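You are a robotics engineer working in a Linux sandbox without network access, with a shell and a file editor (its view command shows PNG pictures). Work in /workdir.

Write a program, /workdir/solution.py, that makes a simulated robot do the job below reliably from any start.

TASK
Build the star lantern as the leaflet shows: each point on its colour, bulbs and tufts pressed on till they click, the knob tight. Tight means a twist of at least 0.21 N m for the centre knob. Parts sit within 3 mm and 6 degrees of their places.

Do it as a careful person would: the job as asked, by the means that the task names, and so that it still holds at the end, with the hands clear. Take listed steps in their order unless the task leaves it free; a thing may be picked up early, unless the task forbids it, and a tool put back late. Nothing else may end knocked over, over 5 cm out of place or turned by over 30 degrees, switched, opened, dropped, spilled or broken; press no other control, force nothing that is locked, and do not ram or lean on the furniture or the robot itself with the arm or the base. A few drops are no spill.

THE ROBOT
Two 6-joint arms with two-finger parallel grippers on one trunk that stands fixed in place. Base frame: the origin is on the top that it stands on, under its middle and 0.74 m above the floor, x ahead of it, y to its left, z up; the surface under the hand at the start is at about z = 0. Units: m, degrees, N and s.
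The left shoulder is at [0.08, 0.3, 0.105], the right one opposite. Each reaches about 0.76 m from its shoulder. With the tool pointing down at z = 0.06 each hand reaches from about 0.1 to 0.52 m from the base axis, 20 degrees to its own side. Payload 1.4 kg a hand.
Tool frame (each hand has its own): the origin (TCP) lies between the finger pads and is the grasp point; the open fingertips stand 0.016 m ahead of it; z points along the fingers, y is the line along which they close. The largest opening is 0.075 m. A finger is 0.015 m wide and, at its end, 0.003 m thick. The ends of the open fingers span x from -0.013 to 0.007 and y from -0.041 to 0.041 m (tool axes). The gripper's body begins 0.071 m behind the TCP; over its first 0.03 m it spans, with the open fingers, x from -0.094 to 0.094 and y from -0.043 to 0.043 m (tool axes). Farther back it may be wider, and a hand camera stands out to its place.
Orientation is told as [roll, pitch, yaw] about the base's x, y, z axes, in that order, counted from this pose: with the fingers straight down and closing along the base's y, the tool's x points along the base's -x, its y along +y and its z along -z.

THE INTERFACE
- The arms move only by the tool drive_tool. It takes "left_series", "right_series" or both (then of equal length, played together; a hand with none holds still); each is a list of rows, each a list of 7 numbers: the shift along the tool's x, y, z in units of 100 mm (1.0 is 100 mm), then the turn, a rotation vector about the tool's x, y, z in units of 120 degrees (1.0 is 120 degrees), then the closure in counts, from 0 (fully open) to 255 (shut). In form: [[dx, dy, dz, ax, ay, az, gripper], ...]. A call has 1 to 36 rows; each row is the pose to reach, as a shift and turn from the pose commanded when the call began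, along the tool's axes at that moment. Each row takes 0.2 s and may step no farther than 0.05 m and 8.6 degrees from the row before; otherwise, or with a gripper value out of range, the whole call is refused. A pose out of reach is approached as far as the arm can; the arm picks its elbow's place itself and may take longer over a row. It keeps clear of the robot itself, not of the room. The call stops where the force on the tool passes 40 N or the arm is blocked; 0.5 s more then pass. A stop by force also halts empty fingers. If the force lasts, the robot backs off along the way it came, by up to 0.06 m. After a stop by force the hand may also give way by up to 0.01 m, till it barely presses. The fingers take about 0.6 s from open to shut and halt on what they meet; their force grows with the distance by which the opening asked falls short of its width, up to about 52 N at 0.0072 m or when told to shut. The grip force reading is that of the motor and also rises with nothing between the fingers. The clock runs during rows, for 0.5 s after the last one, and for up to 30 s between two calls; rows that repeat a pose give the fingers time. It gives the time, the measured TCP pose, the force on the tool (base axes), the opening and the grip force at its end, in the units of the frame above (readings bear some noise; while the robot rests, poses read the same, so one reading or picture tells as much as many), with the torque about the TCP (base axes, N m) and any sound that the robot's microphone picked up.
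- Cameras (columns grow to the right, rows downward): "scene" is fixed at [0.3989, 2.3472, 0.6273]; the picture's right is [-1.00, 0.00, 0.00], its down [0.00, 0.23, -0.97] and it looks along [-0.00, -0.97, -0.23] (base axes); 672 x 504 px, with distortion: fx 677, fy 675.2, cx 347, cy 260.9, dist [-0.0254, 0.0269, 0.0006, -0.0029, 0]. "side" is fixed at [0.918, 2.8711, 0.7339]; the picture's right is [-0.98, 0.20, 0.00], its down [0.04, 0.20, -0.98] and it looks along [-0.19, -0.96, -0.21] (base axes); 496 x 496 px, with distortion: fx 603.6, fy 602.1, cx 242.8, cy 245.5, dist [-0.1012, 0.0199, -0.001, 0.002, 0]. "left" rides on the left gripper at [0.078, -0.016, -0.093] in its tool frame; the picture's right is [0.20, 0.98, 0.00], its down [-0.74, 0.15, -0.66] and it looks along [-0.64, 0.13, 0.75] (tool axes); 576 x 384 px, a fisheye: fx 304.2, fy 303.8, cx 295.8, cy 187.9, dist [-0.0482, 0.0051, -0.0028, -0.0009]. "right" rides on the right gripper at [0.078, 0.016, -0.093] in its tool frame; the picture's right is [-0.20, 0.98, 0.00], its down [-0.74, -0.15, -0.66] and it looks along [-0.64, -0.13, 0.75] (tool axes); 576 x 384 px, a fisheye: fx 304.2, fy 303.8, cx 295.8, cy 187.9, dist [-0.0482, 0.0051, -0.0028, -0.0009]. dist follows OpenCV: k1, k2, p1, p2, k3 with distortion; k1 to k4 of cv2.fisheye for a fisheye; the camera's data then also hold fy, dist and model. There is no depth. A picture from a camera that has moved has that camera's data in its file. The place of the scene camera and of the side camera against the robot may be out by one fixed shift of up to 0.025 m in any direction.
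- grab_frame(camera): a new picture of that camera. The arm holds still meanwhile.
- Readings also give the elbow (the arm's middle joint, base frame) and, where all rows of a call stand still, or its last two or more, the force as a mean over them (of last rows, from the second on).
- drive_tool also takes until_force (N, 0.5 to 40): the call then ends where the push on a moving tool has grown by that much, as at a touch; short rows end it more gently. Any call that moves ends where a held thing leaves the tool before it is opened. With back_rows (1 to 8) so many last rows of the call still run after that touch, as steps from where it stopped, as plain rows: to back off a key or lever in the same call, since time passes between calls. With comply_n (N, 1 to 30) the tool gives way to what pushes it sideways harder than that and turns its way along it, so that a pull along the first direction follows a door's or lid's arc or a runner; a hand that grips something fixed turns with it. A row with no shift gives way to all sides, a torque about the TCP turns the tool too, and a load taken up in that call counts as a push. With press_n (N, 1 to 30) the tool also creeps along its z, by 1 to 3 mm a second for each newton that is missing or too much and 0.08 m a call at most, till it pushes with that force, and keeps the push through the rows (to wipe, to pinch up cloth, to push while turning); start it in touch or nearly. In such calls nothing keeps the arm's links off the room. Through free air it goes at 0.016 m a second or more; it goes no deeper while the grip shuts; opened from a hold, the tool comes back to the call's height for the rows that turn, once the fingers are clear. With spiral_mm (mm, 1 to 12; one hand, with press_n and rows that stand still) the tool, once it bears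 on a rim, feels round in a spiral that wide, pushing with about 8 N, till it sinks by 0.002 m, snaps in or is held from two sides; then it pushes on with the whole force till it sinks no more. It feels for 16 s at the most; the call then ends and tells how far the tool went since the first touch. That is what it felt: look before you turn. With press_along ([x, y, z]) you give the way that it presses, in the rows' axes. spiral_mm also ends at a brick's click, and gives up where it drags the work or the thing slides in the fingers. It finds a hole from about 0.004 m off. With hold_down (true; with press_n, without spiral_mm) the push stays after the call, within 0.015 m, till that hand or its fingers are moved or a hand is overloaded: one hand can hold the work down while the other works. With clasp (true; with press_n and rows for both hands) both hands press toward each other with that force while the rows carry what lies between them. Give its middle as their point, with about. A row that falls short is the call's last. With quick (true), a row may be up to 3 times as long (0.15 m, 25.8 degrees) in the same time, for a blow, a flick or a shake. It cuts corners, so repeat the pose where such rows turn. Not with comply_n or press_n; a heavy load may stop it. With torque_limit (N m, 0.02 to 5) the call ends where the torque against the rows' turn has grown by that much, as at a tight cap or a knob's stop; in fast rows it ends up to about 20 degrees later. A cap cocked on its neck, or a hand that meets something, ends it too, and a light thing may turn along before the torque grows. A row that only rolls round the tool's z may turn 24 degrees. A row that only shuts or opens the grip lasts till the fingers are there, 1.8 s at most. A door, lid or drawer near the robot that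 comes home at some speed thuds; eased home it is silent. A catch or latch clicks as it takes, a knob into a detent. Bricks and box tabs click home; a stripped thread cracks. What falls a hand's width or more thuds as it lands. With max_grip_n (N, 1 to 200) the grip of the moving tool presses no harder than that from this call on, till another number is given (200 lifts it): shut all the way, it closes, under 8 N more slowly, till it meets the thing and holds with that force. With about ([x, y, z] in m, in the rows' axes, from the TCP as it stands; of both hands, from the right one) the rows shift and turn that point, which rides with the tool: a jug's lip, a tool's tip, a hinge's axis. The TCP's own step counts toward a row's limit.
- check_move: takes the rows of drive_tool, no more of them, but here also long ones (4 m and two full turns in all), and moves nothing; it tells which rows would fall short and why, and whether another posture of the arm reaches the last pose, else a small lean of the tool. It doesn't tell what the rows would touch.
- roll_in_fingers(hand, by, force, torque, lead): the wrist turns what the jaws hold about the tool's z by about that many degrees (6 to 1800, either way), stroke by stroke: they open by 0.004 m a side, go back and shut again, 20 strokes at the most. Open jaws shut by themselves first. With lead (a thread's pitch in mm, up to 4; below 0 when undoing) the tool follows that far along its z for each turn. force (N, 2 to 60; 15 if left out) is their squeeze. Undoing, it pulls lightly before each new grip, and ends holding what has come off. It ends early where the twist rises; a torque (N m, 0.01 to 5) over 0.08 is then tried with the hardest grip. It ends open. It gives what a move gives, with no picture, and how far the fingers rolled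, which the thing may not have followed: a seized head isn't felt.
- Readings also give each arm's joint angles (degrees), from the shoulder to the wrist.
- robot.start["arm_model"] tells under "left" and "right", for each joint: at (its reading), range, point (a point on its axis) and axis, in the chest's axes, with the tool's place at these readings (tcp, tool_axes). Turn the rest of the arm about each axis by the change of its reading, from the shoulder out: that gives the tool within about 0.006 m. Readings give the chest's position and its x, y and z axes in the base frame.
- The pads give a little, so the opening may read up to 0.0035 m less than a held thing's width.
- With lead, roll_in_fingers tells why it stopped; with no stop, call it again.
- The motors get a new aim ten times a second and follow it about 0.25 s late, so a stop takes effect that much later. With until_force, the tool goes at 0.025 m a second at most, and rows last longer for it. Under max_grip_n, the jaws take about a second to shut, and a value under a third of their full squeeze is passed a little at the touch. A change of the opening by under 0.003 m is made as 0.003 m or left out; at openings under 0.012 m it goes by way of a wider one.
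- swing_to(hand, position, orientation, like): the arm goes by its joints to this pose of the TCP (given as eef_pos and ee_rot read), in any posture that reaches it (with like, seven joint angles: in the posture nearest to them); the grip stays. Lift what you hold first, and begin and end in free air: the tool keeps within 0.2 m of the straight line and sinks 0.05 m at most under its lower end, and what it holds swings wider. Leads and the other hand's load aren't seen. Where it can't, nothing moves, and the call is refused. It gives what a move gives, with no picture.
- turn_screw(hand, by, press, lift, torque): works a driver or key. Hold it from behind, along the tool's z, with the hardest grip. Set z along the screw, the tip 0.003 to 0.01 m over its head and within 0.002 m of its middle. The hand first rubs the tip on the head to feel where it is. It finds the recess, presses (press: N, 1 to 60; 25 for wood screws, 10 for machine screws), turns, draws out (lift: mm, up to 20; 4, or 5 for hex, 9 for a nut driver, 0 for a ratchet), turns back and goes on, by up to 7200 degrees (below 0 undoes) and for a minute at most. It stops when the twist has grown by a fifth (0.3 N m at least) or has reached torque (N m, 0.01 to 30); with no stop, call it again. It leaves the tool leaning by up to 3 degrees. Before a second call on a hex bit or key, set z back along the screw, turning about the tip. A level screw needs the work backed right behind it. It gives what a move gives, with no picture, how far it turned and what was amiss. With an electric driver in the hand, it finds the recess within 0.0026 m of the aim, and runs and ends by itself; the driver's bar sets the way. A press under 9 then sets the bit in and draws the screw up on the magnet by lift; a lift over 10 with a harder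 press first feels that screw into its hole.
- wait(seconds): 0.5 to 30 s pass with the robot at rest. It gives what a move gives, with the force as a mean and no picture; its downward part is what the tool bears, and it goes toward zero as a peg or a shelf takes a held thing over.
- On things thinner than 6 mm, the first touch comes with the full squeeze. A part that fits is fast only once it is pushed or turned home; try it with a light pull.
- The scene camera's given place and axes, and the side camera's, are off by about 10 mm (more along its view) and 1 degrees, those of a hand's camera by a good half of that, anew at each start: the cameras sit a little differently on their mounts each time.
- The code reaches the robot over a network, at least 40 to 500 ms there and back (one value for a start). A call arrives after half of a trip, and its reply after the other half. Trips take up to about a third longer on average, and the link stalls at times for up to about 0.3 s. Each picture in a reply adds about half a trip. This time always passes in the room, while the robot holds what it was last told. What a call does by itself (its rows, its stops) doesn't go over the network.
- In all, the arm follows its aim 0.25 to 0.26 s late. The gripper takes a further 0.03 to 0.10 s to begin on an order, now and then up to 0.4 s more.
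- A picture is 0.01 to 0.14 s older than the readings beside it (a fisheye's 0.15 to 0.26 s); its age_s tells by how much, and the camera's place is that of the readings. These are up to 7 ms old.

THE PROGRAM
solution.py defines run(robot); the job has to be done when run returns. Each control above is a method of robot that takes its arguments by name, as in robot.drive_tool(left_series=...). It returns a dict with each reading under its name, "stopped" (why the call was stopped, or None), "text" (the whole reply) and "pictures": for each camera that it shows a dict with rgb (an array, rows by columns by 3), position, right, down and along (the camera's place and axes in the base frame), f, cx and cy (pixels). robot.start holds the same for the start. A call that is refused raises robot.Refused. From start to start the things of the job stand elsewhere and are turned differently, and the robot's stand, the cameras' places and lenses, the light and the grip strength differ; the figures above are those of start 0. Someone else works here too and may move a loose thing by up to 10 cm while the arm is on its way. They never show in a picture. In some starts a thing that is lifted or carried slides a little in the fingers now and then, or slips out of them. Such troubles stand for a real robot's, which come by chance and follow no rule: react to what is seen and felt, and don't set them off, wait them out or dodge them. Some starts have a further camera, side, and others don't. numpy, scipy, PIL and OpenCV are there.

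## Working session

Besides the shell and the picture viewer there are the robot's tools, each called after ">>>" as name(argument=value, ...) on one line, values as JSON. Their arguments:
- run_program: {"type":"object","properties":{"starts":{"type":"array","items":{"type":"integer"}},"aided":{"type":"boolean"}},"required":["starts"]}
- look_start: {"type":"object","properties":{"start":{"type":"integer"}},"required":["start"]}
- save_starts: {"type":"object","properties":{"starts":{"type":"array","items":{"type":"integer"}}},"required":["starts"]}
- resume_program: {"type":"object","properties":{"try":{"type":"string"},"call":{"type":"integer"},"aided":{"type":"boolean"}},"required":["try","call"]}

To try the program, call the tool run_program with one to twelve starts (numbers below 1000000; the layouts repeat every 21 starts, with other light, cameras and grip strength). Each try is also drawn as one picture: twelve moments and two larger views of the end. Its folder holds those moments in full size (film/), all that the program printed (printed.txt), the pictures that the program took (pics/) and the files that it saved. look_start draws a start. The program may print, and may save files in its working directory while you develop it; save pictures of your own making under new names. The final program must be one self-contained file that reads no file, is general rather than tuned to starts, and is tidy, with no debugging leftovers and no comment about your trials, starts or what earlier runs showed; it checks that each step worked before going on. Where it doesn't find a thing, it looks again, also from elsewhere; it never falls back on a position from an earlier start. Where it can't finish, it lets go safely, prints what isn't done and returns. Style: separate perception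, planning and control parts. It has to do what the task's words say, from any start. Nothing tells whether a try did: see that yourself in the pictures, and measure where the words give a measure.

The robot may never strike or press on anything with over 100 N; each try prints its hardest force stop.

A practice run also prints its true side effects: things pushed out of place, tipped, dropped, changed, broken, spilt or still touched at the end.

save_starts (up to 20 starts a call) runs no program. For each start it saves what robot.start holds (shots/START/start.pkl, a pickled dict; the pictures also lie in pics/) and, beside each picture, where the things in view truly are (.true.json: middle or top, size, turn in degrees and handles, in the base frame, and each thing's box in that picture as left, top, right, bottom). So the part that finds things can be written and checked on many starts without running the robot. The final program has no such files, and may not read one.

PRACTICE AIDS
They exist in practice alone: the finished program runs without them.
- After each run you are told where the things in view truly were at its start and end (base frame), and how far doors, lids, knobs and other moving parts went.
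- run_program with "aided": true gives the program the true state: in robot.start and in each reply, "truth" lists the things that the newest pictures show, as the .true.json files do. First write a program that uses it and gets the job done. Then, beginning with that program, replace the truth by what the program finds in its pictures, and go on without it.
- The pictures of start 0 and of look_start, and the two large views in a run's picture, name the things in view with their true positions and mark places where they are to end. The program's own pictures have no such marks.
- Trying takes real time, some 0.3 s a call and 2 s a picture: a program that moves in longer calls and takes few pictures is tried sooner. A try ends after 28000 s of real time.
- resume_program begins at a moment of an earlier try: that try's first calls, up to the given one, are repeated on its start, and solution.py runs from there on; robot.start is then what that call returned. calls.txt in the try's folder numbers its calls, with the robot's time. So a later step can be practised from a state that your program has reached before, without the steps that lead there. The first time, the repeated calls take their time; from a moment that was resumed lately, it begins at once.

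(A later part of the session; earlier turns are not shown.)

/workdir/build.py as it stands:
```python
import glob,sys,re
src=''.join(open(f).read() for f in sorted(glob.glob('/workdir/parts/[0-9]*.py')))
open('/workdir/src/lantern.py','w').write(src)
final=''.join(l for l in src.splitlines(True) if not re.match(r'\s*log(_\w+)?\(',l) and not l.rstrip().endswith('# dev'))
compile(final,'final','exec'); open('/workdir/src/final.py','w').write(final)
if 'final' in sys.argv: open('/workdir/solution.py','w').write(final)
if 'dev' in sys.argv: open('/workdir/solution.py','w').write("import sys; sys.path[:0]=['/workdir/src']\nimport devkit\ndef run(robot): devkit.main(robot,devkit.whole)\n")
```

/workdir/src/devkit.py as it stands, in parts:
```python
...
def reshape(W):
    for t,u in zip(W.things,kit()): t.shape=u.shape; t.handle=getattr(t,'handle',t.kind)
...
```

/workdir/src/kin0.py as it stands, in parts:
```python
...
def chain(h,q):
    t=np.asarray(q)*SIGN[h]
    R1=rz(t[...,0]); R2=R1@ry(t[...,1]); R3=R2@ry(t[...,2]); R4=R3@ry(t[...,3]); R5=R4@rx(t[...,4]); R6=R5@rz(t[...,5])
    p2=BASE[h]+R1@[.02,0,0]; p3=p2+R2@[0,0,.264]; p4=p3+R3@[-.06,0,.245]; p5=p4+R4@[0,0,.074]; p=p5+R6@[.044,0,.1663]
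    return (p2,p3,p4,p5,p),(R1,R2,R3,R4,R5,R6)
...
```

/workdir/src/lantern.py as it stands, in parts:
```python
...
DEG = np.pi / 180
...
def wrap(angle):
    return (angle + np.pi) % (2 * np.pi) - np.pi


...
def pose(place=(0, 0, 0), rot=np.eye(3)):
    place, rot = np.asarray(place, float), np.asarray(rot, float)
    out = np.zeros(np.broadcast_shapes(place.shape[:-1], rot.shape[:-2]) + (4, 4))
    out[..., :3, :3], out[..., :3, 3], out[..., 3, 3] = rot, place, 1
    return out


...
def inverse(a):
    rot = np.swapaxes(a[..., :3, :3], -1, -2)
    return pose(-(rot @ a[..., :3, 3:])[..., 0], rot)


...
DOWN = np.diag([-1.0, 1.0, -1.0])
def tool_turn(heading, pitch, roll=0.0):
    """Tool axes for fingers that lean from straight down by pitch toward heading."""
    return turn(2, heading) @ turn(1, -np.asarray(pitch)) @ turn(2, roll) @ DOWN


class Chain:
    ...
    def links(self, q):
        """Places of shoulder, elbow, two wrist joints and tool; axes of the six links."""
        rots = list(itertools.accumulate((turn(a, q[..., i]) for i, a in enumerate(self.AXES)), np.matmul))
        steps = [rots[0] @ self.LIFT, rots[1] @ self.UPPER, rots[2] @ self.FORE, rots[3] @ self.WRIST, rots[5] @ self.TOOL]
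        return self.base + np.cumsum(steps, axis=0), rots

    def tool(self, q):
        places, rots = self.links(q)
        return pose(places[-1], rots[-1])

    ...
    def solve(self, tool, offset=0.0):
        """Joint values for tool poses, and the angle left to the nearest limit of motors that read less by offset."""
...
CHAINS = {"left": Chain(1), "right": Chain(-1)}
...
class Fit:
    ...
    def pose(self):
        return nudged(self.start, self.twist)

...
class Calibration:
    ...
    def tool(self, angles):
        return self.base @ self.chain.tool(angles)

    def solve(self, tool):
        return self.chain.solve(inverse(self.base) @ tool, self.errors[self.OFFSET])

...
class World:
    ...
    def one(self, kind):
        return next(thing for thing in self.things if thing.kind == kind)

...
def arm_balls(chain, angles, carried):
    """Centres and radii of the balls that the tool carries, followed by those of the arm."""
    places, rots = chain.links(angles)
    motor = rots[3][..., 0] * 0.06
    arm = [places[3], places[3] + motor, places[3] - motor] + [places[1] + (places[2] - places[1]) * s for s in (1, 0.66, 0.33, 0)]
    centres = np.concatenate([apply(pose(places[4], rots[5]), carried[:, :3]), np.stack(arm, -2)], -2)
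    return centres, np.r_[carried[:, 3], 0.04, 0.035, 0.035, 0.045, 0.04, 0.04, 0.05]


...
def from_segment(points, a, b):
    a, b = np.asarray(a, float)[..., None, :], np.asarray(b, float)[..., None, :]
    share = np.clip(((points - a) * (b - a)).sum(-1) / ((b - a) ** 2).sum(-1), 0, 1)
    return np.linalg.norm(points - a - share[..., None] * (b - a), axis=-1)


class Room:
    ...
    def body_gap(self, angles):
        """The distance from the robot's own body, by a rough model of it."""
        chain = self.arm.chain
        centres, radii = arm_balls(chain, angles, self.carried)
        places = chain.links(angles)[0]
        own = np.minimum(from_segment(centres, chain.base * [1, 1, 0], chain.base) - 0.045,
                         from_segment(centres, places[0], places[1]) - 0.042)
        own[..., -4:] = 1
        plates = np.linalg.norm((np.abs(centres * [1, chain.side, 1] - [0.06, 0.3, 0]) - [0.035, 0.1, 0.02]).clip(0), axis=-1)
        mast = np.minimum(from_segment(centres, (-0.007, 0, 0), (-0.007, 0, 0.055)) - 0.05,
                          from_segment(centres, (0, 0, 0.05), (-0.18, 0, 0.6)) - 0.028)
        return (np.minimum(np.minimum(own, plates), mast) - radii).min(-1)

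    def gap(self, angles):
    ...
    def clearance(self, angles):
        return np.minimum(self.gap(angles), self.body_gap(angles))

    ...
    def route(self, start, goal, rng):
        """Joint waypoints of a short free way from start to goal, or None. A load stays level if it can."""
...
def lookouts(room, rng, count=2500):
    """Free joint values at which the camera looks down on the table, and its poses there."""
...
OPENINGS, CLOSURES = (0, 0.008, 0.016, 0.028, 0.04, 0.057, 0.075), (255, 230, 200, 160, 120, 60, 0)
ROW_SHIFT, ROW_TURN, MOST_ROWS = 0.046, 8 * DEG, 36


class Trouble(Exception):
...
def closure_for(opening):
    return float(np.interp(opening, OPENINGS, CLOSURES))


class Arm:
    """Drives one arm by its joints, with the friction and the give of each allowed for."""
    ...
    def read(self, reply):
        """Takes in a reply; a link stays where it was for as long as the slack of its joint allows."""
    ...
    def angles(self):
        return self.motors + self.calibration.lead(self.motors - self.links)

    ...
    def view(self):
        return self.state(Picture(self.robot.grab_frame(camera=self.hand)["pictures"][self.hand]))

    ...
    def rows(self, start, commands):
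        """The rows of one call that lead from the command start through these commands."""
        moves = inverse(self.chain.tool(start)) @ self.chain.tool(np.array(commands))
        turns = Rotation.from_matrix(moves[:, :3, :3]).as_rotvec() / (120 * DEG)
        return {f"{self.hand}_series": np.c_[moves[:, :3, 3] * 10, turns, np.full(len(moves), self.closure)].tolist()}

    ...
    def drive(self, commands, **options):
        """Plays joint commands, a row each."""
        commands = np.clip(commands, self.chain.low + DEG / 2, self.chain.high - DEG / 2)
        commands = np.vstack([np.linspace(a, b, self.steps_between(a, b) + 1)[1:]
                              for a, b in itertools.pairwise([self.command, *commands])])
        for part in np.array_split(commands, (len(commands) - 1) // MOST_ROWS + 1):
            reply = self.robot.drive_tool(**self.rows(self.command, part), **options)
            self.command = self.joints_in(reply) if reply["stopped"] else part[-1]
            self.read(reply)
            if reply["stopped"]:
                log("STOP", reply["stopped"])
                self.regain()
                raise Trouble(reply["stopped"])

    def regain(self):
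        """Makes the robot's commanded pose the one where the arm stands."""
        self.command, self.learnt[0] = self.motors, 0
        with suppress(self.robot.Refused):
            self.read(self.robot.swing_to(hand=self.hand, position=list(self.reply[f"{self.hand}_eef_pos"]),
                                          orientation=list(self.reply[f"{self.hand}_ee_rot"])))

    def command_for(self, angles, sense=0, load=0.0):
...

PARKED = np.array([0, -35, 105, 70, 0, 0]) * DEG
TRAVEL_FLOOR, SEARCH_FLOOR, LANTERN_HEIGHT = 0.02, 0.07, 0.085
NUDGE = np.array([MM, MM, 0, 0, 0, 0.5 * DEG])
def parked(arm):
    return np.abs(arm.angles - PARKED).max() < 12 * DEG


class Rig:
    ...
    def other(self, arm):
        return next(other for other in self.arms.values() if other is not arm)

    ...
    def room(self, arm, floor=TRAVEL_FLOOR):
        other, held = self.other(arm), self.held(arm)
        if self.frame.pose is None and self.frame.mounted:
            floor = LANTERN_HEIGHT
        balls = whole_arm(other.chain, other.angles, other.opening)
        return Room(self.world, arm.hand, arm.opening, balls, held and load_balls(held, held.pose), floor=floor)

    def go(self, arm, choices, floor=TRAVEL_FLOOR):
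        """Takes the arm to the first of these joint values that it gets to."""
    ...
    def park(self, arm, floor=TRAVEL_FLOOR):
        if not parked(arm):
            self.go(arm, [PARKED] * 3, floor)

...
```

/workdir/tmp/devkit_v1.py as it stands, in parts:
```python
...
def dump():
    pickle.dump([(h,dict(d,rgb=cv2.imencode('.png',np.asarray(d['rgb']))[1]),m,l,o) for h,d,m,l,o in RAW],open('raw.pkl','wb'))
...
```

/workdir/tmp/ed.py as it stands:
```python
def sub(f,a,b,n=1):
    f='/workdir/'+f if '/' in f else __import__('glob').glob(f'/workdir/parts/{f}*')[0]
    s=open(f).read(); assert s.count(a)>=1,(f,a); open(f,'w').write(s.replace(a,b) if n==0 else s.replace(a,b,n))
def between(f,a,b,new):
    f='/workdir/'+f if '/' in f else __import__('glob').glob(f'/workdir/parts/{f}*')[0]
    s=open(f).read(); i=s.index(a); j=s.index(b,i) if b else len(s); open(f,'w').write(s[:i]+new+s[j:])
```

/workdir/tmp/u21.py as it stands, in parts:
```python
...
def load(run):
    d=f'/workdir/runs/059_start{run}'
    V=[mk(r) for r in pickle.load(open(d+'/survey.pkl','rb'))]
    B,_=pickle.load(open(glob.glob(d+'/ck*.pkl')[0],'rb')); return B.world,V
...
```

>>> run_program(starts=[380])

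```text
start 380: the program ran to its end; ended at 1697 s after 996 calls; force stops 0; side effects: none; picture: runs/062_start380/film.png
truly, at the start (base frame, m): star frame middle [0.475, 0.17, 0.039], turned -130.0 degrees; red star point middle [0.644, 0.362, 0.032], turned 40.0 degrees; yellow star point middle [0.36, -0.051, 0.032], turned -39.0 degrees; green star point middle [0.744, 0.295, 0.032], turned 54.0 degrees; blue star point middle [0.546, 0.474, 0.032], turned 44.0 degrees; white star point middle [0.299, -0.149, 0.032], turned -41.0 degrees; centre rosette middle [0.217, -0.249, 0.009], turned -120.0 degrees; lantern bulb middle [0.211, 0.133, 0.022], turned -159.0 degrees; lantern bulb middle [0.172, 0.118, 0.022], turned -159.0 degrees; lantern bulb middle [0.133, 0.103, 0.022], turned -159.0 degrees; lantern bulb middle [0.094, 0.087, 0.022], turned -159.0 degrees; lantern bulb middle [0.055, 0.072, 0.022], turned -159.0 degrees; tinsel tuft middle [0.272, 0.061, 0.014], turned -153.0 degrees; tinsel tuft middle [0.245, 0.004, 0.014], turned -136.0 degrees; tinsel tuft middle [0.193, -0.019, 0.014], turned -122.0 degrees; tinsel tuft middle [0.233, -0.064, 0.014], turned -99.0 degrees
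truly, at the end (base frame, m): star frame middle [0.452, 0.178, 0.039], turned -130.0 degrees; red star point middle [0.512, 0.127, 0.038], turned -40.0 degrees; yellow star point middle [0.415, 0.104, 0.038], turned -112.0 degrees; green star point middle [0.363, 0.187, 0.038], turned 176.0 degrees; blue star point middle [0.427, 0.264, 0.038], turned 104.0 degrees; white star point middle [0.518, 0.226, 0.038], turned 32.0 degrees; centre rosette middle [0.446, 0.182, 0.062], turned -72.0 degrees; lantern bulb middle [0.381, 0.186, 0.03], turned -148.0 degrees; lantern bulb middle [0.503, 0.217, 0.03], turned -51.0 degrees; lantern bulb middle [0.497, 0.139, 0.03], turned -49.0 degrees; tinsel tuft middle [0.343, 0.268, 0.025], turned -103.0 degrees; tinsel tuft middle [0.581, 0.172, 0.025], turned -109.0 degrees; tinsel tuft middle [0.332, 0.11, 0.025], turned -75.0 degrees; tinsel tuft middle [0.479, 0.051, 0.025], turned -55.0 degrees; tinsel tuft middle [0.497, 0.307, 0.025], turned -12.0 degrees; centre knob middle [0.447, 0.182, 0.081], turned 128.0 degrees
```

```bash
cd /workdir; grep -n "== \|!!\|SHORT\|STOP\|checkpoint" runs/062_start380/log.txt | sed -n 1,200p | cut -c1-170 | tail -42; ls runs/061_start380/film; grep -h "SHORT" runs/06*/log.txt runs/058*/log.txt runs/055*/log.txt | grep -c True;  grep -h "no free way" runs/05[2358]*/log.txt runs/06*/log.txt | wc -l
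```

```text
142:  == bulb left cost 1.60 pitch 10 [0.12 0.1 ]   @183
184:checkpoint 218 left 15 cpu 90
186:  == bulb left cost 2.10 pitch 20 [0.08 0.08]   @218
231:checkpoint 262 left 14 cpu 94
233:  == bulb left cost 2.90 pitch 25 [0.04 0.07]   @262
247:  SHORT False 10.01 60.19 [-0.57  1.21 -0.48 -0.33 -0.86 -1.11] 
280:checkpoint 306 left 13 cpu 96
282:  == yellow point left cost 1.30 pitch 25 [ 0.33 -0.04]   @306
332:checkpoint 346 left 12 cpu 100
334:  == red point left cost 2.40 pitch 40 [0.62 0.35]   @346
383:checkpoint 388 left 11 cpu 105
385:  == white point right cost 3.20 pitch 10 [ 0.32 -0.22] [ 0.32 -0.03]  @389
419:  == white point left cost 0.60 pitch 20 [ 0.32 -0.03]   @410
460:checkpoint 436 left 10 cpu 115
462:  == blue point left cost 1.60 pitch 25 [0.52 0.46]   @436
463:  SHORT False 7.62 39.91 [-0.37  2.   -2.18  1.22  0.98  0.44] 
524:checkpoint 478 left 9 cpu 118
526:  == green point left cost 8.80 pitch 60 [0.72 0.28] [0.46 0.42]  @478
546:  == green point left cost 1.30 pitch 20 [0.46 0.42]   @502
621:checkpoint 531 left 8 cpu 130
623:  == rosette left cost 4.10 pitch 50 [ 0.2  -0.25]   @531
624:  SHORT False 10.55 79.24 [-0.06  0.34  1.37 -2.34 -1.04  0.76] 
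637:  SHORT False 6.22 111.17 [-0.36 -1.33  0.41  1.39 -1.07 -0.8 ] 
670:checkpoint 570 left 7 cpu 139
672:  == knob left cost 3.80 pitch 15 [ 0.01 -0.11]   @570
734:checkpoint 602 left 6 cpu 155
735:  == tighten left [ 25.  60. 150.] @602
910:checkpoint 786 left 5 cpu 165
912:  == tuft left cost 0.70 pitch 10 [ 0.18 -0.02]   @786
958:checkpoint 817 left 4 cpu 172
960:  == tuft left cost 0.70 pitch 10 [0.26 0.06]   @817
1022:checkpoint 850 left 3 cpu 179
1024:  == tuft left cost 0.80 pitch 15 [ 0.17 -0.11]   @850
1083:checkpoint 900 left 2 cpu 184
1085:  == tuft left cost 1.10 pitch 25 [ 0.22 -0.07]   @900
1095:  SHORT False 10.26 53.17 [-0.54  1.53 -1.23  1.08 -0.83 -1.06] 
1128:checkpoint 935 left 1 cpu 189
1130:  == slide left [0.46 0.17] [-37.5  12.5   0. ] @935
1164:  == tuft left cost 2.20 pitch 25 [0.23 0.  ]   @955
1179:  SHORT True 13.91 19.68 [-0.32 -1.08  5.21 -1.39  0.68  0.56] 
1213:checkpoint 994 left 0 cpu 199
1215:  SHORT False 6.92 104.61 [ 0.34  0.16  1.25 -0.26 -0.52 -0.31] 
00_0s.png
01_43s.png
02_97s.png
03_144s.png
04_242s.png
05_338s.png
06_472s.png
07_652s.png
08_890s.png
09_1041s.png
10_1223s.png
11_1403s.png
20
20
```

```bash
cd /workdir && grep -c "no free way" runs/05[2358]*/log.txt runs/06*/log.txt | grep -v ":0"; sed -n 672,700p runs/062_start380/log.txt | cut -c1-160; python - <<'EOF'
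import cv2,numpy as np
a=[cv2.imread(f'/workdir/runs/061_start380/film/{n}.png') for n in ('09_1041s','10_1223s')]
print(a[0].shape); cv2.imwrite('/workdir/tmp/v380.png',np.hstack(a))
EOF
```

```text
runs/055_start313/log.txt:20
  == knob left cost 3.80 pitch 15 [ 0.01 -0.11]   @570
   fit #572 frame good1 m0.70 t0.85 n142 s2 [-0.79 -0.42  0.39  0.01  0.09 -0.11]
   fit #572 yellow point good1 m0.91 t0.76 n107 s1 [ 0.97  0.78  0.44 -0.09 -0.06 -0.12]
   fit #572 white point good1 m0.91 t0.91 n82 s0 [-0.12  0.22 -0.31  0.02 -0.05 -0.03]
   fit #572 blue point good1 m0.91 t0.58 n81 s0 [ 1.06 -0.07  0.45 -0.02 -0.05 -0.06]
   fit #572 green point good1 m0.96 t0.59 n198 s2 [-0.7   1.24 -0.05  0.25 -0.38  0.23]
   fit #572 knob good1 m0.83 t0.95 n70 s0 [ 0.37  1.44  1.78 -0.56 -0.18  0.19]
   fit #574 frame good1 m0.74 t0.80 n136 s0 [-0.05 -0.15  0.03  0.01  0.   -0.01]
   fit #574 yellow point good1 m0.88 t0.76 n119 s2 [ 1.5   1.42  0.79  0.06 -0.12 -0.32]
   fit #574 green point good1 m0.92 t0.32 n222 s2 [ 1.99  1.74  1.98  0.36 -0.32 -0.06]
   fit #574 knob good1 m0.84 t0.96 n69 s2 [ 0.42 -0.16 -2.43 -0.9  -0.52  0.14]
   fit #576 frame good0 m0.61 t0.80 n88 s0 [-0.08  0.09  0.06 -0.   -0.01  0.01]
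   fit #576 yellow point good1 m0.84 t0.82 n105 s1 [ 0.76  1.17  0.27  0.04 -0.1  -0.21]
   fit #576 green point good1 m0.79 t0.27 n185 s2 [1.11 1.84 1.31 0.1  0.21 0.05]
   fit #576 knob good1 m0.85 t0.96 n73 s2 [ 0.03 -0.71 -0.71  0.12 -0.41  1.21]
  miss 1.61 
    trim [0.12 0.49 0.  ] [ 0.03  0.01 -0.01  0.01  0.47 -0.07] [ 0.01  0.    0.    0.    0.04  0.03  0.   -0.49 -0.05] 
   fit #578 frame good1 m0.64 t0.80 n92 s0 [ 0.01  0.04  0.01  0.   -0.02  0.01]
   fit #578 yellow point good1 m0.79 t0.81 n103 s1 [ 0.46  1.06  0.39  0.08 -0.07 -0.13]
   fit #578 green point good1 m0.79 t0.33 n184 s2 [-0.61  1.5   0.07  0.07  0.34  0.08]
   fit #578 knob good1 m0.82 t0.97 n73 s1 [ 0.07 -0.32 -0.05  1.27 -0.12  0.15]
  miss 0.79 
   fit #580 frame good0 m0.59 t0.80 n90 s0 [ 0.11  0.08 -0.07  0.   -0.03  0.03]
   fit #580 yellow point good1 m0.87 t0.67 n97 s1 [ 0.84  1.32  0.38 -0.03 -0.08 -0.18]
   fit #580 green point good1 m0.78 t0.30 n182 s2 [ 0.38  1.48  1.23  0.08  0.07 -0.13]
   fit #580 knob good1 m0.92 t0.97 n72 s1 [-0.05 -0.08 -0.61  2.29 -0.21 -0.08]
  grip off [ 0.29 -0.6  -0.13  0.3   0.49  0.48] 
  opening 0.0287 50.80 
   fit #583 frame good0 m0.61 t0.85 n190 s1 [-0.44 -0.29  0.24  0.01 -0.03 -0.02]
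(400, 640, 3)
```

View /workdir/tmp/v380.png

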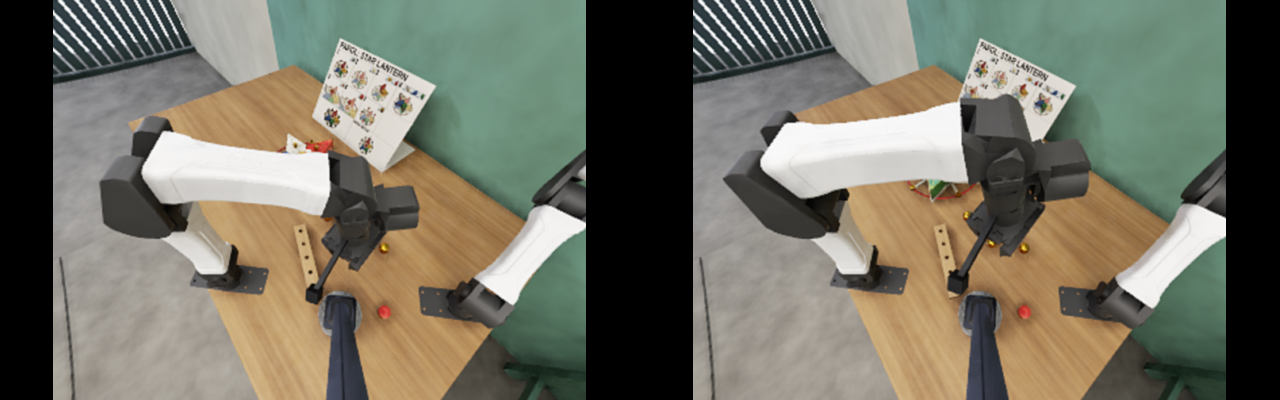

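```bash
cd /workdir && cat > solution.py <<'EOF'
import sys,pickle; sys.path[:0]=['/workdir/src','/workdir/tmp']
import devkit
from lantern import *
def run(robot):
    B,_=pickle.load(open('/workdir/runs/062_start380/ck570.pkl','rb'))
    W=B.world; devkit.reshape(W); rig=B.rig; rig.robot=robot
    rig.arms={h:Arm(robot,h,W) for h in CHAINS}
    arm=rig.arms['left']; room=rig.room(arm)
    print(robot.start['text'][:900])
    print('angles',arm.angles/DEG,'body',room.body_gap(arm.angles[None]), 'tool',arm.tool[:3,3])
    c,r=arm_balls(arm.chain,arm.angles[None],room.carried)
    mast=np.minimum(from_segment(c, (-0.007, 0, 0), (-0.007, 0, 0.055)) - 0.05,from_segment(c, (0, 0, 0.05), (-0.18, 0, 0.6)) - 0.028)[0]-r
    for i in np.argsort(mast)[:3]: print(i,len(r),c[0,i]*1000,r[i],mast[i])
    # what the robot allows round the mast, against the model
    rng=np.random.default_rng(0); out=[]
    knob=W.one('knob'); n=0
    while n<260:
        p=np.array([rng.uniform(-0.02,0.2),rng.uniform(-0.2,0.15),rng.uniform(0.02,0.25)])
        T=pose(p,tool_turn(rng.uniform(-np.pi,np.pi),rng.uniform(-20,60)*DEG))
        a,m=arm.chain.solve(T)
        if m<5*DEG: continue
        g=room.body_gap(a[None])[0]
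        if not -0.01<g<0.06: continue
        n+=1
        try: t=robot.check_move(**arm.rows(arm.command,[a]))['text']
        except robot.Refused as e: t='REFUSED '+str(e)
        out.append((a,g,t))
    pickle.dump((out,arm.angles,arm.opening),open('probe.pkl','wb'))
    for a,g,t in out[:4]: print(round(g*1000),t[:300])
EOF
sed -n 135,215p parts/10_geometry.py
```

```text
        """Joint values for tool poses, and the angle left to the nearest limit of motors that read less by offset."""
        rot = tool[..., :3, :3]
        wrist = tool[..., :3, 3] - rot @ self.TOOL - self.base
        q1 = bearing(wrist)
        rest = turn(2, -q1) @ rot
        total = np.arctan2(rest[..., 0, 2], rest[..., 2, 2]) % (2 * np.pi)
        r = np.hypot(wrist[..., 0], wrist[..., 1]) - self.LIFT[0] - self.WRIST[2] * np.sin(total)
        z = wrist[..., 2] - self.WRIST[2] * np.cos(total)
        a, b = self.UPPER[2], np.linalg.norm(self.FORE)
        bend = np.arccos(np.clip((r * r + z * z - a * a - b * b) / (2 * a * b), -1, 1))
        q2 = np.arctan2(r, z) - np.arctan2(b * np.sin(bend), a + b * np.cos(bend))
        q3 = bend + np.arctan2(-self.FORE[0], self.FORE[2])
        q5 = -np.arcsin(np.clip(rest[..., 1, 2], -1, 1))
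        q = np.stack([q1, q2, q3, wrap(total - q2 - q3), q5, np.arctan2(rest[..., 1, 0], rest[..., 1, 1])], -1)
        return q, np.minimum((np.minimum(q - offset - self.low, self.high - q + offset) - self.RESERVE).min(-1), bend / 3 - DEG)


CHAINS = {"left": Chain(1), "right": Chain(-1)}
# Elbow angles under which an arm takes longer to come to rest, and under which it sways.
STRETCHED, STRAIGHT = 35 * DEG, 25 * DEG
```

>>> resume_program(try="061_start380", call=595)

```text
start 380: the program ran to its end; ended at 1037 s after 260 calls; force stops 0; side effects: none; picture: runs/063_start380/film.png
truly, at the start (base frame, m): star frame middle [0.475, 0.17, 0.039], turned -130.0 degrees; red star point middle [0.644, 0.362, 0.032], turned 40.0 degrees; yellow star point middle [0.36, -0.051, 0.032], turned -39.0 degrees; green star point middle [0.744, 0.295, 0.032], turned 54.0 degrees; blue star point middle [0.546, 0.474, 0.032], turned 44.0 degrees; white star point middle [0.299, -0.149, 0.032], turned -41.0 degrees; centre rosette middle [0.217, -0.249, 0.009], turned -120.0 degrees; lantern bulb middle [0.211, 0.133, 0.022], turned -159.0 degrees; lantern bulb middle [0.172, 0.118, 0.022], turned -159.0 degrees; lantern bulb middle [0.133, 0.103, 0.022], turned -159.0 degrees; lantern bulb middle [0.094, 0.087, 0.022], turned -159.0 degrees; lantern bulb middle [0.055, 0.072, 0.022], turned -159.0 degrees; tinsel tuft middle [0.272, 0.061, 0.014], turned -153.0 degrees; tinsel tuft middle [0.245, 0.004, 0.014], turned -136.0 degrees; tinsel tuft middle [0.193, -0.019, 0.014], turned -122.0 degrees; tinsel tuft middle [0.233, -0.064, 0.014], turned -99.0 degrees
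truly, at the end (base frame, m): star frame middle [0.475, 0.17, 0.039], turned -130.0 degrees; red star point middle [0.536, 0.119, 0.038], turned -40.0 degrees; yellow star point middle [0.439, 0.096, 0.038], turned -112.0 degrees; green star point middle [0.387, 0.18, 0.038], turned 176.0 degrees; blue star point middle [0.451, 0.255, 0.038], turned 104.0 degrees; white star point middle [0.542, 0.218, 0.038], turned 32.0 degrees; centre rosette middle [0.47, 0.174, 0.062], turned -10.0 degrees; lantern bulb middle [0.455, 0.238, 0.03], turned -129.0 degrees; lantern bulb middle [0.526, 0.209, 0.03], turned -140.0 degrees; lantern bulb middle [0.521, 0.132, 0.03], turned -49.0 degrees; tinsel tuft middle [0.272, 0.061, 0.014], turned -153.0 degrees; tinsel tuft middle [0.245, 0.004, 0.014], turned -136.0 degrees; tinsel tuft middle [0.193, -0.019, 0.014], turned -122.0 degrees; tinsel tuft middle [0.233, -0.064, 0.014], turned -99.0 degrees; tinsel tuft middle [0.186, -0.11, 0.014], turned -96.0 degrees; centre knob middle [0.02, -0.108, 0.011], turned -124.0 degrees
t: 1025.0
left_eef_pos: [0.0998, 0.0114, 0.0831]
left_ee_rot: [-1.4, -8.6, -33.4]
left_wrist_force: [-0.1, 3.8, -0.8]
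left_wrist_torque: [0.12, -0.04, -0.07]
left_opening: 0.0419
left_grip_force: 0.1
left_joint angles: [79.0, 4.9, 0.0, 108.1, 59.9, 95.2, 45.2]
left_elbow: [0.068, 0.2579, 0.3679]
right_eef_pos: [0.0812, -0.1488, 0.4209]
right_ee_rot: [-70.9, -73.3, 157.9]
right_wrist_force: [-0.9, -0.5, -2.7]
right_wrist_torque: [0.02, 0.01, 0.07]
right_opening: 0.0409
right_grip_force: 0.1
right_joint angles: [82.5, -54.2, 0.0, 94.2, 55.5, 86.3, -16.2]
right_elbow: [0.0351, -0.4932, 0.259]
chest position: [-0.0002, 0.0001, 0.105]
chest axes: [[1.0, 0.0, 0.0], [0.0, 1.0, 0.0], [0.0, 0.0, 1.0]]
head pan, tilt: [6.0, 57.4]
angles [-79.37   5.47 108.41  58.49  -6.26 -45.2 ] body [0.02] tool [0.08 0.   0.08]
82 92 [ 15.67  47.87 158.23] 0.019 0.02118212773187828
4 92 [85.83 -8.92 66.83] 0.0025 0.041505786931463756
14 92 [85.65 -9.27 72.43] 0.003 0.041729605839709874
25 every row is in reach
-2 left hand would fall short: row 1 (row 1: the arm would meet the robot's body; short by 0.048 m and 40.0 degrees; no clear posture reaches the last pose from here; it does with the tool turned by [-11.0, -11.0, 1.0] degrees about the base axes)
-3 left hand would fall short: row 1 (row 1: the arm would meet the robot's body; short by 0.018 m and 22.0 degrees; no clear posture reaches the last pose from here)
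33 every row is in reach
```

```bash
cd /workdir && sed -n 535,600p runs/061_start380/calls.txt | sed 's/ s / /; s/drive_tool/d/; s/swing_to/SW/; s/grab_frame/G/' | cut -c1-60 | paste - - - - - - ; python - <<'EOF'
import json,glob,numpy as np
fs=sorted(glob.glob('/workdir/runs/061_start380/pics/*.json'))
print(len(fs), sum('grab' in l for l in open('/workdir/runs/061_start380/calls.txt')))
for f in fs[-26:]:
    d=json.load(open(f)); print(f.split('/')[-1],np.round(d['position'],3),np.round(d['along'],2))
EOF
sed -n 92,135p parts/10_geometry.py
```

```text
535 884.5 d	536 887.2 d	537 887.3 G	538 890.2 d	539 890.2 G	540 893.0 d
541 893.0 G	542 894.4 d	543 895.6 d	544 896.8 d	545 897.9 d	546 899.1 d
547 900.3 d	548 901.4 d	549 902.6 d	550 903.8 d	551 903.8 G	552 905.8 d
553 907.4 d	554 908.5 d	555 910.1 d	556 911.3 d	557 912.4 d	558 914.4 d
559 916.7 d	560 916.8 G	561 920.8 d	562 920.8 G	563 925.4 d	564 925.5 G
565 928.7 d	566 928.8 G	567 931.7 d	568 931.7 G	569 937.3 d	570 937.4 G
571 941.1 d	572 941.2 G	573 945.8 d	574 945.9 G	575 952.7 d	576 952.7 G
577 955.9 d	578 955.9 G	579 959.5 d	580 959.5 G	581 964.1 d	582 964.2 G
583 967.6 d	584 967.7 G	585 982.5 d	586 982.5 G	587 988.3 d	588 988.4 G
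589 996.7 d	590 996.8 G	591 1000.7 d	592 1000.7 G	593 1022.6 d	594 1024.0 d
595 1025.0 SW	596 1032.0 d	597 1034.2 d	598 1034.9 SW	599 1035.7 d	600 1036.5 SW
209 205
572_left.json [0.253 0.044 0.149] [ 0.54 -0.61 -0.58]
574_left.json [0.256 0.049 0.113] [ 0.55 -0.6  -0.58]
576_left.json [0.254 0.047 0.102] [ 0.56 -0.6  -0.58]
578_left.json [0.255 0.047 0.102] [ 0.56 -0.6  -0.57]
581_left.json [0.255 0.046 0.096] [ 0.55 -0.59 -0.58]
584_left.json [0.257 0.047 0.158] [ 0.55 -0.59 -0.59]
587_left.json [0.374 0.206 0.219] [ 0.78 -0.22 -0.59]
589_left.json [0.373 0.202 0.178] [ 0.78 -0.23 -0.58]
599_left.json [0.374 0.202 0.177] [ 0.78 -0.22 -0.58]
608_left.json [0.378 0.201 0.202] [ 0.75 -0.21 -0.63]
610_left.json [0.424 0.287 0.269] [ 0.23 -0.36 -0.9 ]
612_right.json [ 0.162 -0.357  0.182] [ 0.35  0.81 -0.47]
614_left.json [0.368 0.516 0.334] [ 0.23 -0.32 -0.92]
616_left.json [0.175 0.535 0.335] [ 0.09 -0.08 -0.99]
619_left.json [0.185 0.148 0.268] [-0.01 -0.1  -0.99]
621_left.json [ 0.264 -0.007  0.194] [ 0.8   0.14 -0.58]
623_left.json [0.338 0.52  0.242] [ 0.43 -0.3  -0.85]
625_right.json [ 0.239 -0.218  0.242] [ 0.25 -0.58 -0.78]
627_left.json [0.512 0.526 0.267] [ 0.73 -0.17 -0.66]
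629_left.json [0.281 0.619 0.262] [ 0.09  0.09 -0.99]
631_right.json [ 0.097 -0.106  0.285] [ 0.    0.33 -0.94]
633_left.json [0.001 0.427 0.304] [ 0.22  0.38 -0.9 ]
635_right.json [ 0.068 -0.183  0.104] [-0.94  0.3  -0.18]
638_left.json [0.015 0.054 0.163] [ 0.69 -0.31 -0.66]
640_right.json [-0.153 -0.135  0.128] [ 0.88  0.27 -0.38]
642_right.json [-0.047 -0.219  0.142] [ 0.25  0.82 -0.51]
    return np.arccos(np.clip(a[2, 2], -1, 1))


DOWN = np.diag([-1.0, 1.0, -1.0])


def tool_turn(heading, pitch, roll=0.0):
    """Tool axes for fingers that lean from straight down by pitch toward heading."""
    return turn(2, heading) @ turn(1, -np.asarray(pitch)) @ turn(2, roll) @ DOWN


class Chain:
    """Kinematics of one arm. Joint values count in the sense of the link axes."""

    LIFT, UPPER, FORE = np.array([0.02, 0, 0]), np.array([0, 0, 0.264]), np.array([-0.06, 0, 0.245])
    WRIST, TOOL = np.array([0, 0, 0.074]), np.array([0.044, 0, 0.1663])
    AXES, RESERVE = (2, 1, 1, 1, 0, 2), np.array([1, 1, 1, 3.5, 1, 1]) * DEG

    def __init__(self, side):
        self.side = side
        self.base = np.array([0.06, 0.3 * side, 0.105])
        self.sense = np.array([-side, 1, 1, 1, -side, -side])
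        ends = np.array([[-148, -88, 2, -88, -88, -118], [173, 118, 175, 88, 88, 118]]) * DEG * self.sense
        self.low, self.high = ends.min(0), ends.max(0)

    def links(self, q):
        """Places of shoulder, elbow, two wrist joints and tool; axes of the six links."""
        rots = list(itertools.accumulate((turn(a, q[..., i]) for i, a in enumerate(self.AXES)), np.matmul))
        steps = [rots[0] @ self.LIFT, rots[1] @ self.UPPER, rots[2] @ self.FORE, rots[3] @ self.WRIST, rots[5] @ self.TOOL]
        return self.base + np.cumsum(steps, axis=0), rots

    def tool(self, q):
        places, rots = self.links(q)
        return pose(places[-1], rots[-1])

    def jacobian(self, q, point=None):
        """Twist of a point that rides with the tool, per unit of each joint."""
        places, rots = self.links(q)
        axes = np.array([rot[:, a] for rot, a in zip(rots, self.AXES)])
        pivots = np.vstack([self.base, places[:4], places[3]])
        return np.vstack([np.cross(axes, (places[4] if point is None else point) - pivots).T, axes.T])

    def solve(self, tool, offset=0.0):
        """Joint values for tool poses, and the angle left to the nearest limit of motors that read less by offset."""
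```

```bash
cd /workdir && cat parts/52_views.py | head -70; cat > tmp/u30.py <<'EOF'
import sys,pickle; sys.path[:0]=['/workdir/src','/workdir/tmp']
import devkit
from lantern import *
B,_=pickle.load(open('/workdir/runs/062_start380/ck570.pkl','rb')); W=B.world; devkit.reshape(W); rig=B.rig
def reach(chain,a):
    p,r=chain.links(a); return ((p[3]-chain.base)*r[0][...,0]).sum(-1)
rng=np.random.default_rng(1)
for hand,arm in rig.arms.items():
    o=rig.other(arm); o.motors=PARKED.copy(); o.links=PARKED.copy()
    room=rig.room(arm,SEARCH_FLOOR)
    A,_=lookouts(room,rng)
    print(hand,len(A),'lookout reach pct',np.percentile(reach(arm.chain,A),[0,1,5,25,50]).round(3))
    mins=[];none=0
    for k in range(250):
        a=A[rng.integers(len(A))]; b=PARKED if k%2 else A[rng.integers(len(A))]
        w=room.route(a,b,rng)
        if w is None: none+=1; continue
        mins.append(min(reach(arm.chain,np.linspace(p,q,30)).min() for p,q in zip(w[:-1],w[1:])))
    print('  none',none,'route min reach',np.sort(mins)[:10].round(3))
EOF
python tmp/u30.py
```

```text
# =============================================================================
# Planning: where to look from
# =============================================================================

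def sight(world, sample, cameras, points):
    """How well each camera pose shows each point (0 to 1); sample is any view by that camera."""
    local = apply(inverse(cameras), points)
    pixels, distance = sample.picture.project(local), np.linalg.norm(local, axis=-1)
    seen = sample.picture.inside(pixels, 20) & (sample.picture.sample(world.hand_mask(sample), pixels) == 0)
    steep = (cameras[..., None, 2, 3] - points[:, 2]) / distance
    return seen * np.clip(0.28 / distance, 0, 1) ** 2 * np.clip(steep / 0.6, 0, 1)


def lookouts(room, rng, count=2500):
    """Free joint values at which the camera looks down on the table, and its poses there."""
    arm = room.arm
    angles = rng.uniform([-100, -45, 35, 15, -50, -110], [100, 70, 140, 85, 50, 110], (count, 6)) * DEG
    tools = arm.tool(angles)
    cameras = tools @ arm.mount
    keep = np.flatnonzero((tools[:, 2, 3] > 0.07) & (cameras[:, 2, 3] < 0.42) & (cameras[:, 2, 2] < -0.35))
    keep = keep[room.clearance(angles[keep]) > 0.03]
    return angles[keep], cameras[keep]


def close_ups(world, room, sample, thing, earlier, rng, count=4000):
    """Free joint values for looking at a thing from close by, and their worth after looks from the earlier eyes."""
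    corners = apply(thing.pose, thing.shape.corners)
    middle = corners.mean(0)
    tools = pose(middle + rng.uniform([-0.15, -0.15, 0.04], [0.15, 0.15, 0.18], (count, 3)),
                 tool_turn(rng.uniform(0, 2 * np.pi, count), rng.uniform(-25, 55, count) * DEG))
    angles, margins = room.arm.solve(tools)
    keep = np.flatnonzero(margins > 4 * DEG)
    cameras = tools[keep] @ room.arm.mount
    rays = cameras[:, :3, 3] - middle
    worth = sight(world, sample, cameras, corners[::3]).mean(1) ** 4 / np.linalg.norm(rays, axis=1).clip(0.12 + 1.6 * thing.shape.radius)
    for eye in earlier:
        worth *= np.linalg.norm(unit(rays) - unit(eye - middle), axis=1)
    best = np.argsort(-worth)[:200]
    best = best[room.clearance(angles[keep[best]]) > 0.025] if len(best) else best
    return angles[keep[best]], worth[best]


def effort(start, angles):
    return 1 + 0.25 * np.linalg.norm((angles - start) * JOINT_EFFORT, axis=-1)


def lookouts_on(world, room, sample, start, thing, rng):
    """Lookouts on a thing, first those that are near and tell the most about its place and the arm's errors."""
    angles, cameras = lookouts(room, rng)
    quality = sight(world, sample, cameras, apply(thing.pose, thing.shape.corners[::7])).mean(1)
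    best = np.argsort(-quality)[:40]
    doubts = []
    for q in angles[best]:
        slopes = world.relative(View(sample.hand, None, q, sample.lag, sample.opening), thing)[1] * np.repeat([1, 0.2], 3)[:, None]
        doubts.append(np.linalg.slogdet(np.eye(6) + slopes @ world.cov @ slopes.T / MM ** 2)[1])
    return angles[best[np.argsort(-np.array(doubts) * quality[best] / effort(start, angles[best]))]]
left 264 lookout reach pct [0.09 0.1  0.13 0.22 0.29]
  none 0 route min reach [0.09 0.1  0.1  0.12 0.12 0.12 0.12 0.13 0.13 0.13]
right 181 lookout reach pct [0.07 0.08 0.11 0.16 0.22]
  none 0 route min reach [0.07 0.07 0.07 0.09 0.09 0.09 0.09 0.09 0.09 0.09]
```

```bash
cd /workdir && cat > tmp/u31.py <<'EOF'
import sys,pickle,json; sys.path[:0]=['/workdir/src','/workdir/tmp']
import devkit
from lantern import *
B,_=pickle.load(open('/workdir/runs/062_start380/ck570.pkl','rb')); W=B.world; devkit.reshape(W); rig=B.rig
def reach(chain,a):
    p,r=chain.links(a); return ((p[3]-chain.base)*r[0][...,0]).sum(-1)
Q={}
for n in ('635_right','638_left','640_right','642_right'):
    d=json.load(open(f'/workdir/runs/061_start380/pics/{n}.json')); h=n[4:]
    cam=pose(np.array(d['position']),np.array([d['right'],d['down'],d['along']]).T)
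    q,m=CHAINS[h].solve(cam@inverse(W.arms[h].mount)); Q[h]=q; print(n,q/DEG,round(m/DEG),reach(CHAINS[h],q).round(3))
arm=rig.arms['right']; o=rig.arms['left']; o.motors=Q['left'].copy(); o.links=Q['left'].copy()
room=rig.room(arm)
for s in range(12):
    w=room.route(Q['right'],PARKED,np.random.default_rng(s))
    print(None if w is None else (len(w),min(reach(arm.chain,np.linspace(p,q,30)).min() for p,q in zip(w[:-1],w[1:])).round(3)),end=' ')
EOF
python tmp/u31.py
```

```text
635_right [103.47 -36.92 141.79  55.95 -33.96 -63.02] 29 0.138
638_left [-80.66   2.13 110.42  61.07  -4.48 -46.49] 23 0.287
640_right [130.57 -12.09 124.73  69.59  27.92 109.75] 7 0.211
642_right [110.98 -28.25 135.26  53.86   4.71  31.9 ] 31 0.171
(4, np.float64(0.065)) (5, np.float64(0.073)) (5, np.float64(0.069)) (4, np.float64(-0.005)) (4, np.float64(0.021)) (4, np.float64(0.101)) (4, np.float64(0.076)) (4, np.float64(0.063)) (4, np.float64(0.071)) (4, np.float64(0.042)) (4, np.float64(0.047)) (5, np.float64(0.085)) 
```

```bash
cd /workdir && cat > tmp/e_fold.py <<'EOF'
from ed import *
sub('50','''        """The distance from the robot's own body, by a rough model of it."""
''','''        """The distance from the robot's own body, by a rough model of it; the wrist also has to stay ahead of the shoulder."""
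''')
sub('50','''        places = chain.links(angles)[0]
        own = np.minimum''','''        places, rots = chain.links(angles)
        ahead = ((places[3] - chain.base) * rots[0][..., 0]).sum(-1) - 0.045
        own = np.minimum''')
sub('50','''        return (np.minimum(np.minimum(own, plates), mast) - radii).min(-1)
''','''        return np.minimum((np.minimum(np.minimum(own, plates), mast) - radii).min(-1), ahead)
''')
sub('65','''PARKED = np.array([0, -35, 105, 70, 0, 0]) * DEG
''','')
sub('60','''ROW_SHIFT, ROW_TURN, MOST_ROWS = 0.046, 8 * DEG, 36
''','''ROW_SHIFT, ROW_TURN, MOST_ROWS = 0.046, 8 * DEG, 36
PARKED = np.array([0, -35, 105, 70, 0, 0]) * DEG
''')
sub('60','''        """Makes the robot's commanded pose the one where the arm stands."""
        self.command, self.learnt[0] = self.motors, 0
        with suppress(self.robot.Refused):
            self.read(self.robot.swing_to(hand=self.hand, position=list(self.reply[f"{self.hand}_eef_pos"]),
                                          orientation=list(self.reply[f"{self.hand}_ee_rot"])))
''','''        """Makes the robot's commanded pose the one where the arm stands; an arm that has folded over backward is parked."""
        self.command, self.learnt[0] = self.motors, 0
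        swivel = self.reply[f"{self.hand}_joint angles"][0] * self.chain.sense[0] * DEG
        goal = PARKED if abs(wrap(swivel - self.motors[0])) > 45 * DEG else self.motors
        tool, like = self.chain.tool(goal), np.insert(goal * self.chain.sense / DEG + [0, 0, 0, 0, 90, 0], 2, 0)
        orientation = Rotation.from_matrix(tool[:3, :3] @ DOWN).as_euler("xyz", degrees=True)
        with suppress(self.robot.Refused):
            reply = self.robot.swing_to(hand=self.hand, position=tool[:3, 3].tolist(), orientation=orientation.tolist(), like=like.tolist())
            self.command = goal
            self.read(reply)
''')
EOF
cd tmp && python e_fold.py && cd .. && python build.py && python tmp/u31.py | tail -1 && python tmp/u30.py && cat > solution.py <<'EOF'
import sys,pickle; sys.path[:0]=['/workdir/src','/workdir/tmp']
import devkit
from lantern import *
def run(robot):
    B,_=pickle.load(open('/workdir/runs/062_start380/ck570.pkl','rb'))
    W=B.world; devkit.reshape(W); rig=B.rig; rig.robot=robot
    rig.arms={h:Arm(robot,h,W) for h in CHAINS}
    print([k for k in robot.start if 'joint' in k])
    for h,arm in rig.arms.items():
        arm.closure=closure_for(arm.opening)
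        print(h,'before',arm.motors/DEG,arm.reply[h+'_joint angles'])
        if h=='left': arm.regain()
        else:
            try: rig.park(arm)
            except Trouble as e: print('TROUBLE',e)
        print(h,'after',arm.motors/DEG,arm.reply[h+'_joint angles'],arm.reply['t'],parked(arm))
    rig.park(rig.arms['left'])
    rng=np.random.default_rng(3)
    for k in range(6):
        arm=rig.arms[('left','right')[k%2]]
        rig.go(arm,lookouts(rig.room(arm,SEARCH_FLOOR),rng)[0],SEARCH_FLOOR)
        b=arm.motors.copy(); t=arm.reply['t']; arm.regain(); print('regain moved',(arm.motors-b)/DEG,round(arm.reply['t']-t,1))
        rig.park(arm)
EOF
```

```text
None (4, np.float64(0.075)) None None None None (4, np.float64(0.076)) (4, np.float64(0.073)) None (4, np.float64(0.082)) None None left 264 lookout reach pct [0.09 0.1  0.13 0.22 0.29]
  none 0 route min reach [0.09 0.1  0.1  0.12 0.12 0.12 0.12 0.13 0.13 0.13]
right 179 lookout reach pct [0.09 0.09 0.12 0.16 0.22]
  none 0 route min reach [0.09 0.09 0.09 0.09 0.09 0.09 0.09 0.09 0.09 0.09]
```

>>> resume_program(try="061_start380", call=595)

```text
start 380: the program ran to its end; ended at 1099 s after 26 calls; force stops 0; side effects: none; picture: runs/064_start380/film.png
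truly, at the start (base frame, m): star frame middle [0.475, 0.17, 0.039], turned -130.0 degrees; red star point middle [0.644, 0.362, 0.032], turned 40.0 degrees; yellow star point middle [0.36, -0.051, 0.032], turned -39.0 degrees; green star point middle [0.744, 0.295, 0.032], turned 54.0 degrees; blue star point middle [0.546, 0.474, 0.032], turned 44.0 degrees; white star point middle [0.299, -0.149, 0.032], turned -41.0 degrees; centre rosette middle [0.217, -0.249, 0.009], turned -120.0 degrees; lantern bulb middle [0.211, 0.133, 0.022], turned -159.0 degrees; lantern bulb middle [0.172, 0.118, 0.022], turned -159.0 degrees; lantern bulb middle [0.133, 0.103, 0.022], turned -159.0 degrees; lantern bulb middle [0.094, 0.087, 0.022], turned -159.0 degrees; lantern bulb middle [0.055, 0.072, 0.022], turned -159.0 degrees; tinsel tuft middle [0.272, 0.061, 0.014], turned -153.0 degrees; tinsel tuft middle [0.245, 0.004, 0.014], turned -136.0 degrees; tinsel tuft middle [0.193, -0.019, 0.014], turned -122.0 degrees; tinsel tuft middle [0.233, -0.064, 0.014], turned -99.0 degrees
truly, at the end (base frame, m): star frame middle [0.475, 0.17, 0.039], turned -130.0 degrees; red star point middle [0.536, 0.119, 0.038], turned -40.0 degrees; yellow star point middle [0.439, 0.096, 0.038], turned -112.0 degrees; green star point middle [0.387, 0.18, 0.038], turned 176.0 degrees; blue star point middle [0.451, 0.255, 0.038], turned 104.0 degrees; white star point middle [0.542, 0.218, 0.038], turned 32.0 degrees; centre rosette middle [0.47, 0.174, 0.062], turned -10.0 degrees; tinsel tuft middle [0.272, 0.061, 0.014], turned -153.0 degrees; tinsel tuft middle [0.245, 0.004, 0.014], turned -136.0 degrees; tinsel tuft middle [0.193, -0.019, 0.014], turned -122.0 degrees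; tinsel tuft middle [0.233, -0.064, 0.014], turned -99.0 degrees; tinsel tuft middle [0.186, -0.11, 0.014], turned -96.0 degrees; centre knob middle [0.02, -0.108, 0.011], turned -124.0 degrees; bulb block middle [0.133, 0.102, 0.008], turned -158.0 degrees
['left_joint angles', 'right_joint angles']
left before [-78.97   5.   108.    59.96  -5.14 -45.15] [79.0, 4.9, 0.0, 108.1, 59.9, 95.2, 45.2]
left after [-78.93   4.93 108.07  59.88  -5.21 -45.1 ] [79.0, 4.9, 0.0, 108.1, 59.9, 95.2, 45.1] 1025.8 False
right before [ -96.92  -31.12   97.07 -161.33    3.45  163.84] [83.5, -54.2, 0.0, 94.2, 55.4, 86.9, -16.1]
  SHORT True 403.03 101.93 [ 43.71  -6.32   2.    90.3    1.89 -73.21] 
right after [  0.87 -35.32 106.41  68.34   1.29  -2.  ] [0.7, -35.4, 0.0, 106.4, 68.3, 91.1, -2.1] 1037.5 True
regain moved [-0.02 -0.04  0.02  0.04  0.07  0.04] 0.8
regain moved [ 0.09  0.07 -0.02  0.01 -0.13  0.18] 0.8
  SHORT False 6.04 104.32 [ 0.54 -0.36 -0.33 -0.99 -0.41  0.9 ] 
regain moved [-0.1  -0.05  0.06 -0.03 -0.06 -0.08] 0.7
regain moved [ 0.   -0.04 -0.02  0.07  0.    0.  ] 0.7
regain moved [-0.04  0.02 -0.02  0.03  0.03  0.07] 0.8
  SHORT False 9.81 39.51 [ 0.09  1.63 -3.26  0.38 -1.32  0.66] 
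regain moved [-0.03 -0.12  0.26 -0.13 -0.03 -0.02] 0.7
  SHORT False 6.36 104.16 [ 0.    0.23  1.7  -0.31  1.04 -0.83]
```

```bash
cd /workdir && cat >> tmp/u31.py <<'EOF'
print(); print('clear',room.clearance(Q['right'][None]),room.body_gap(Q['right'][None]))
lroom=None
o.motors=PARKED.copy(); o.links=PARKED.copy(); room=rig.room(arm)
for s in range(12):
    w=room.route(Q['right'],PARKED,np.random.default_rng(s))
    print(None if w is None else (len(w),min(reach(arm.chain,np.linspace(p,q,30)).min() for p,q in zip(w[:-1],w[1:])).round(3)),end=' ')
print()
arm.motors=Q['right'].copy(); arm.links=Q['right'].copy(); room=rig.room(o)
for s in range(6):
    w=room.route(Q['left'],PARKED,np.random.default_rng(s)); print(None if w is None else len(w),end=' ')
EOF
python tmp/u31.py | tail -3 | sed 's/np.float64//g'; grep -n "park" parts/*.py
```

```text
clear [0.02] [0.03]
(2, (0.126)) (2, (0.126)) (2, (0.126)) (2, (0.126)) (2, (0.126)) (2, (0.126)) (2, (0.126)) (2, (0.126)) (2, (0.126)) (2, (0.126)) (2, (0.126)) (2, (0.126)) 
2 2 2 2 2 2 parts/60_control.py:117:        """Makes the robot's commanded pose the one where the arm stands; an arm that has folded over backward is parked."""
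parts/65_rig.py:7:def parked(arm):
parts/65_rig.py:87:    def park(self, arm, floor=TRAVEL_FLOOR):
parts/65_rig.py:88:        if not parked(arm):
parts/65_rig.py:92:        """Each arm's room for handling a thing while the other arm is parked; yielding things may be pushed aside."""
parts/67_survey.py:124:            self.rig.park(arm, SEARCH_FLOOR)
parts/67_survey.py:165:                rig.park(arm, SEARCH_FLOOR)
parts/70_task.py:67:        self.rig.park(self.rig.other(self.rig.arms[hand]))
parts/70_task.py:172:            if not parked(arm):
parts/70_task.py:208:                self.rig.park(arm)
```

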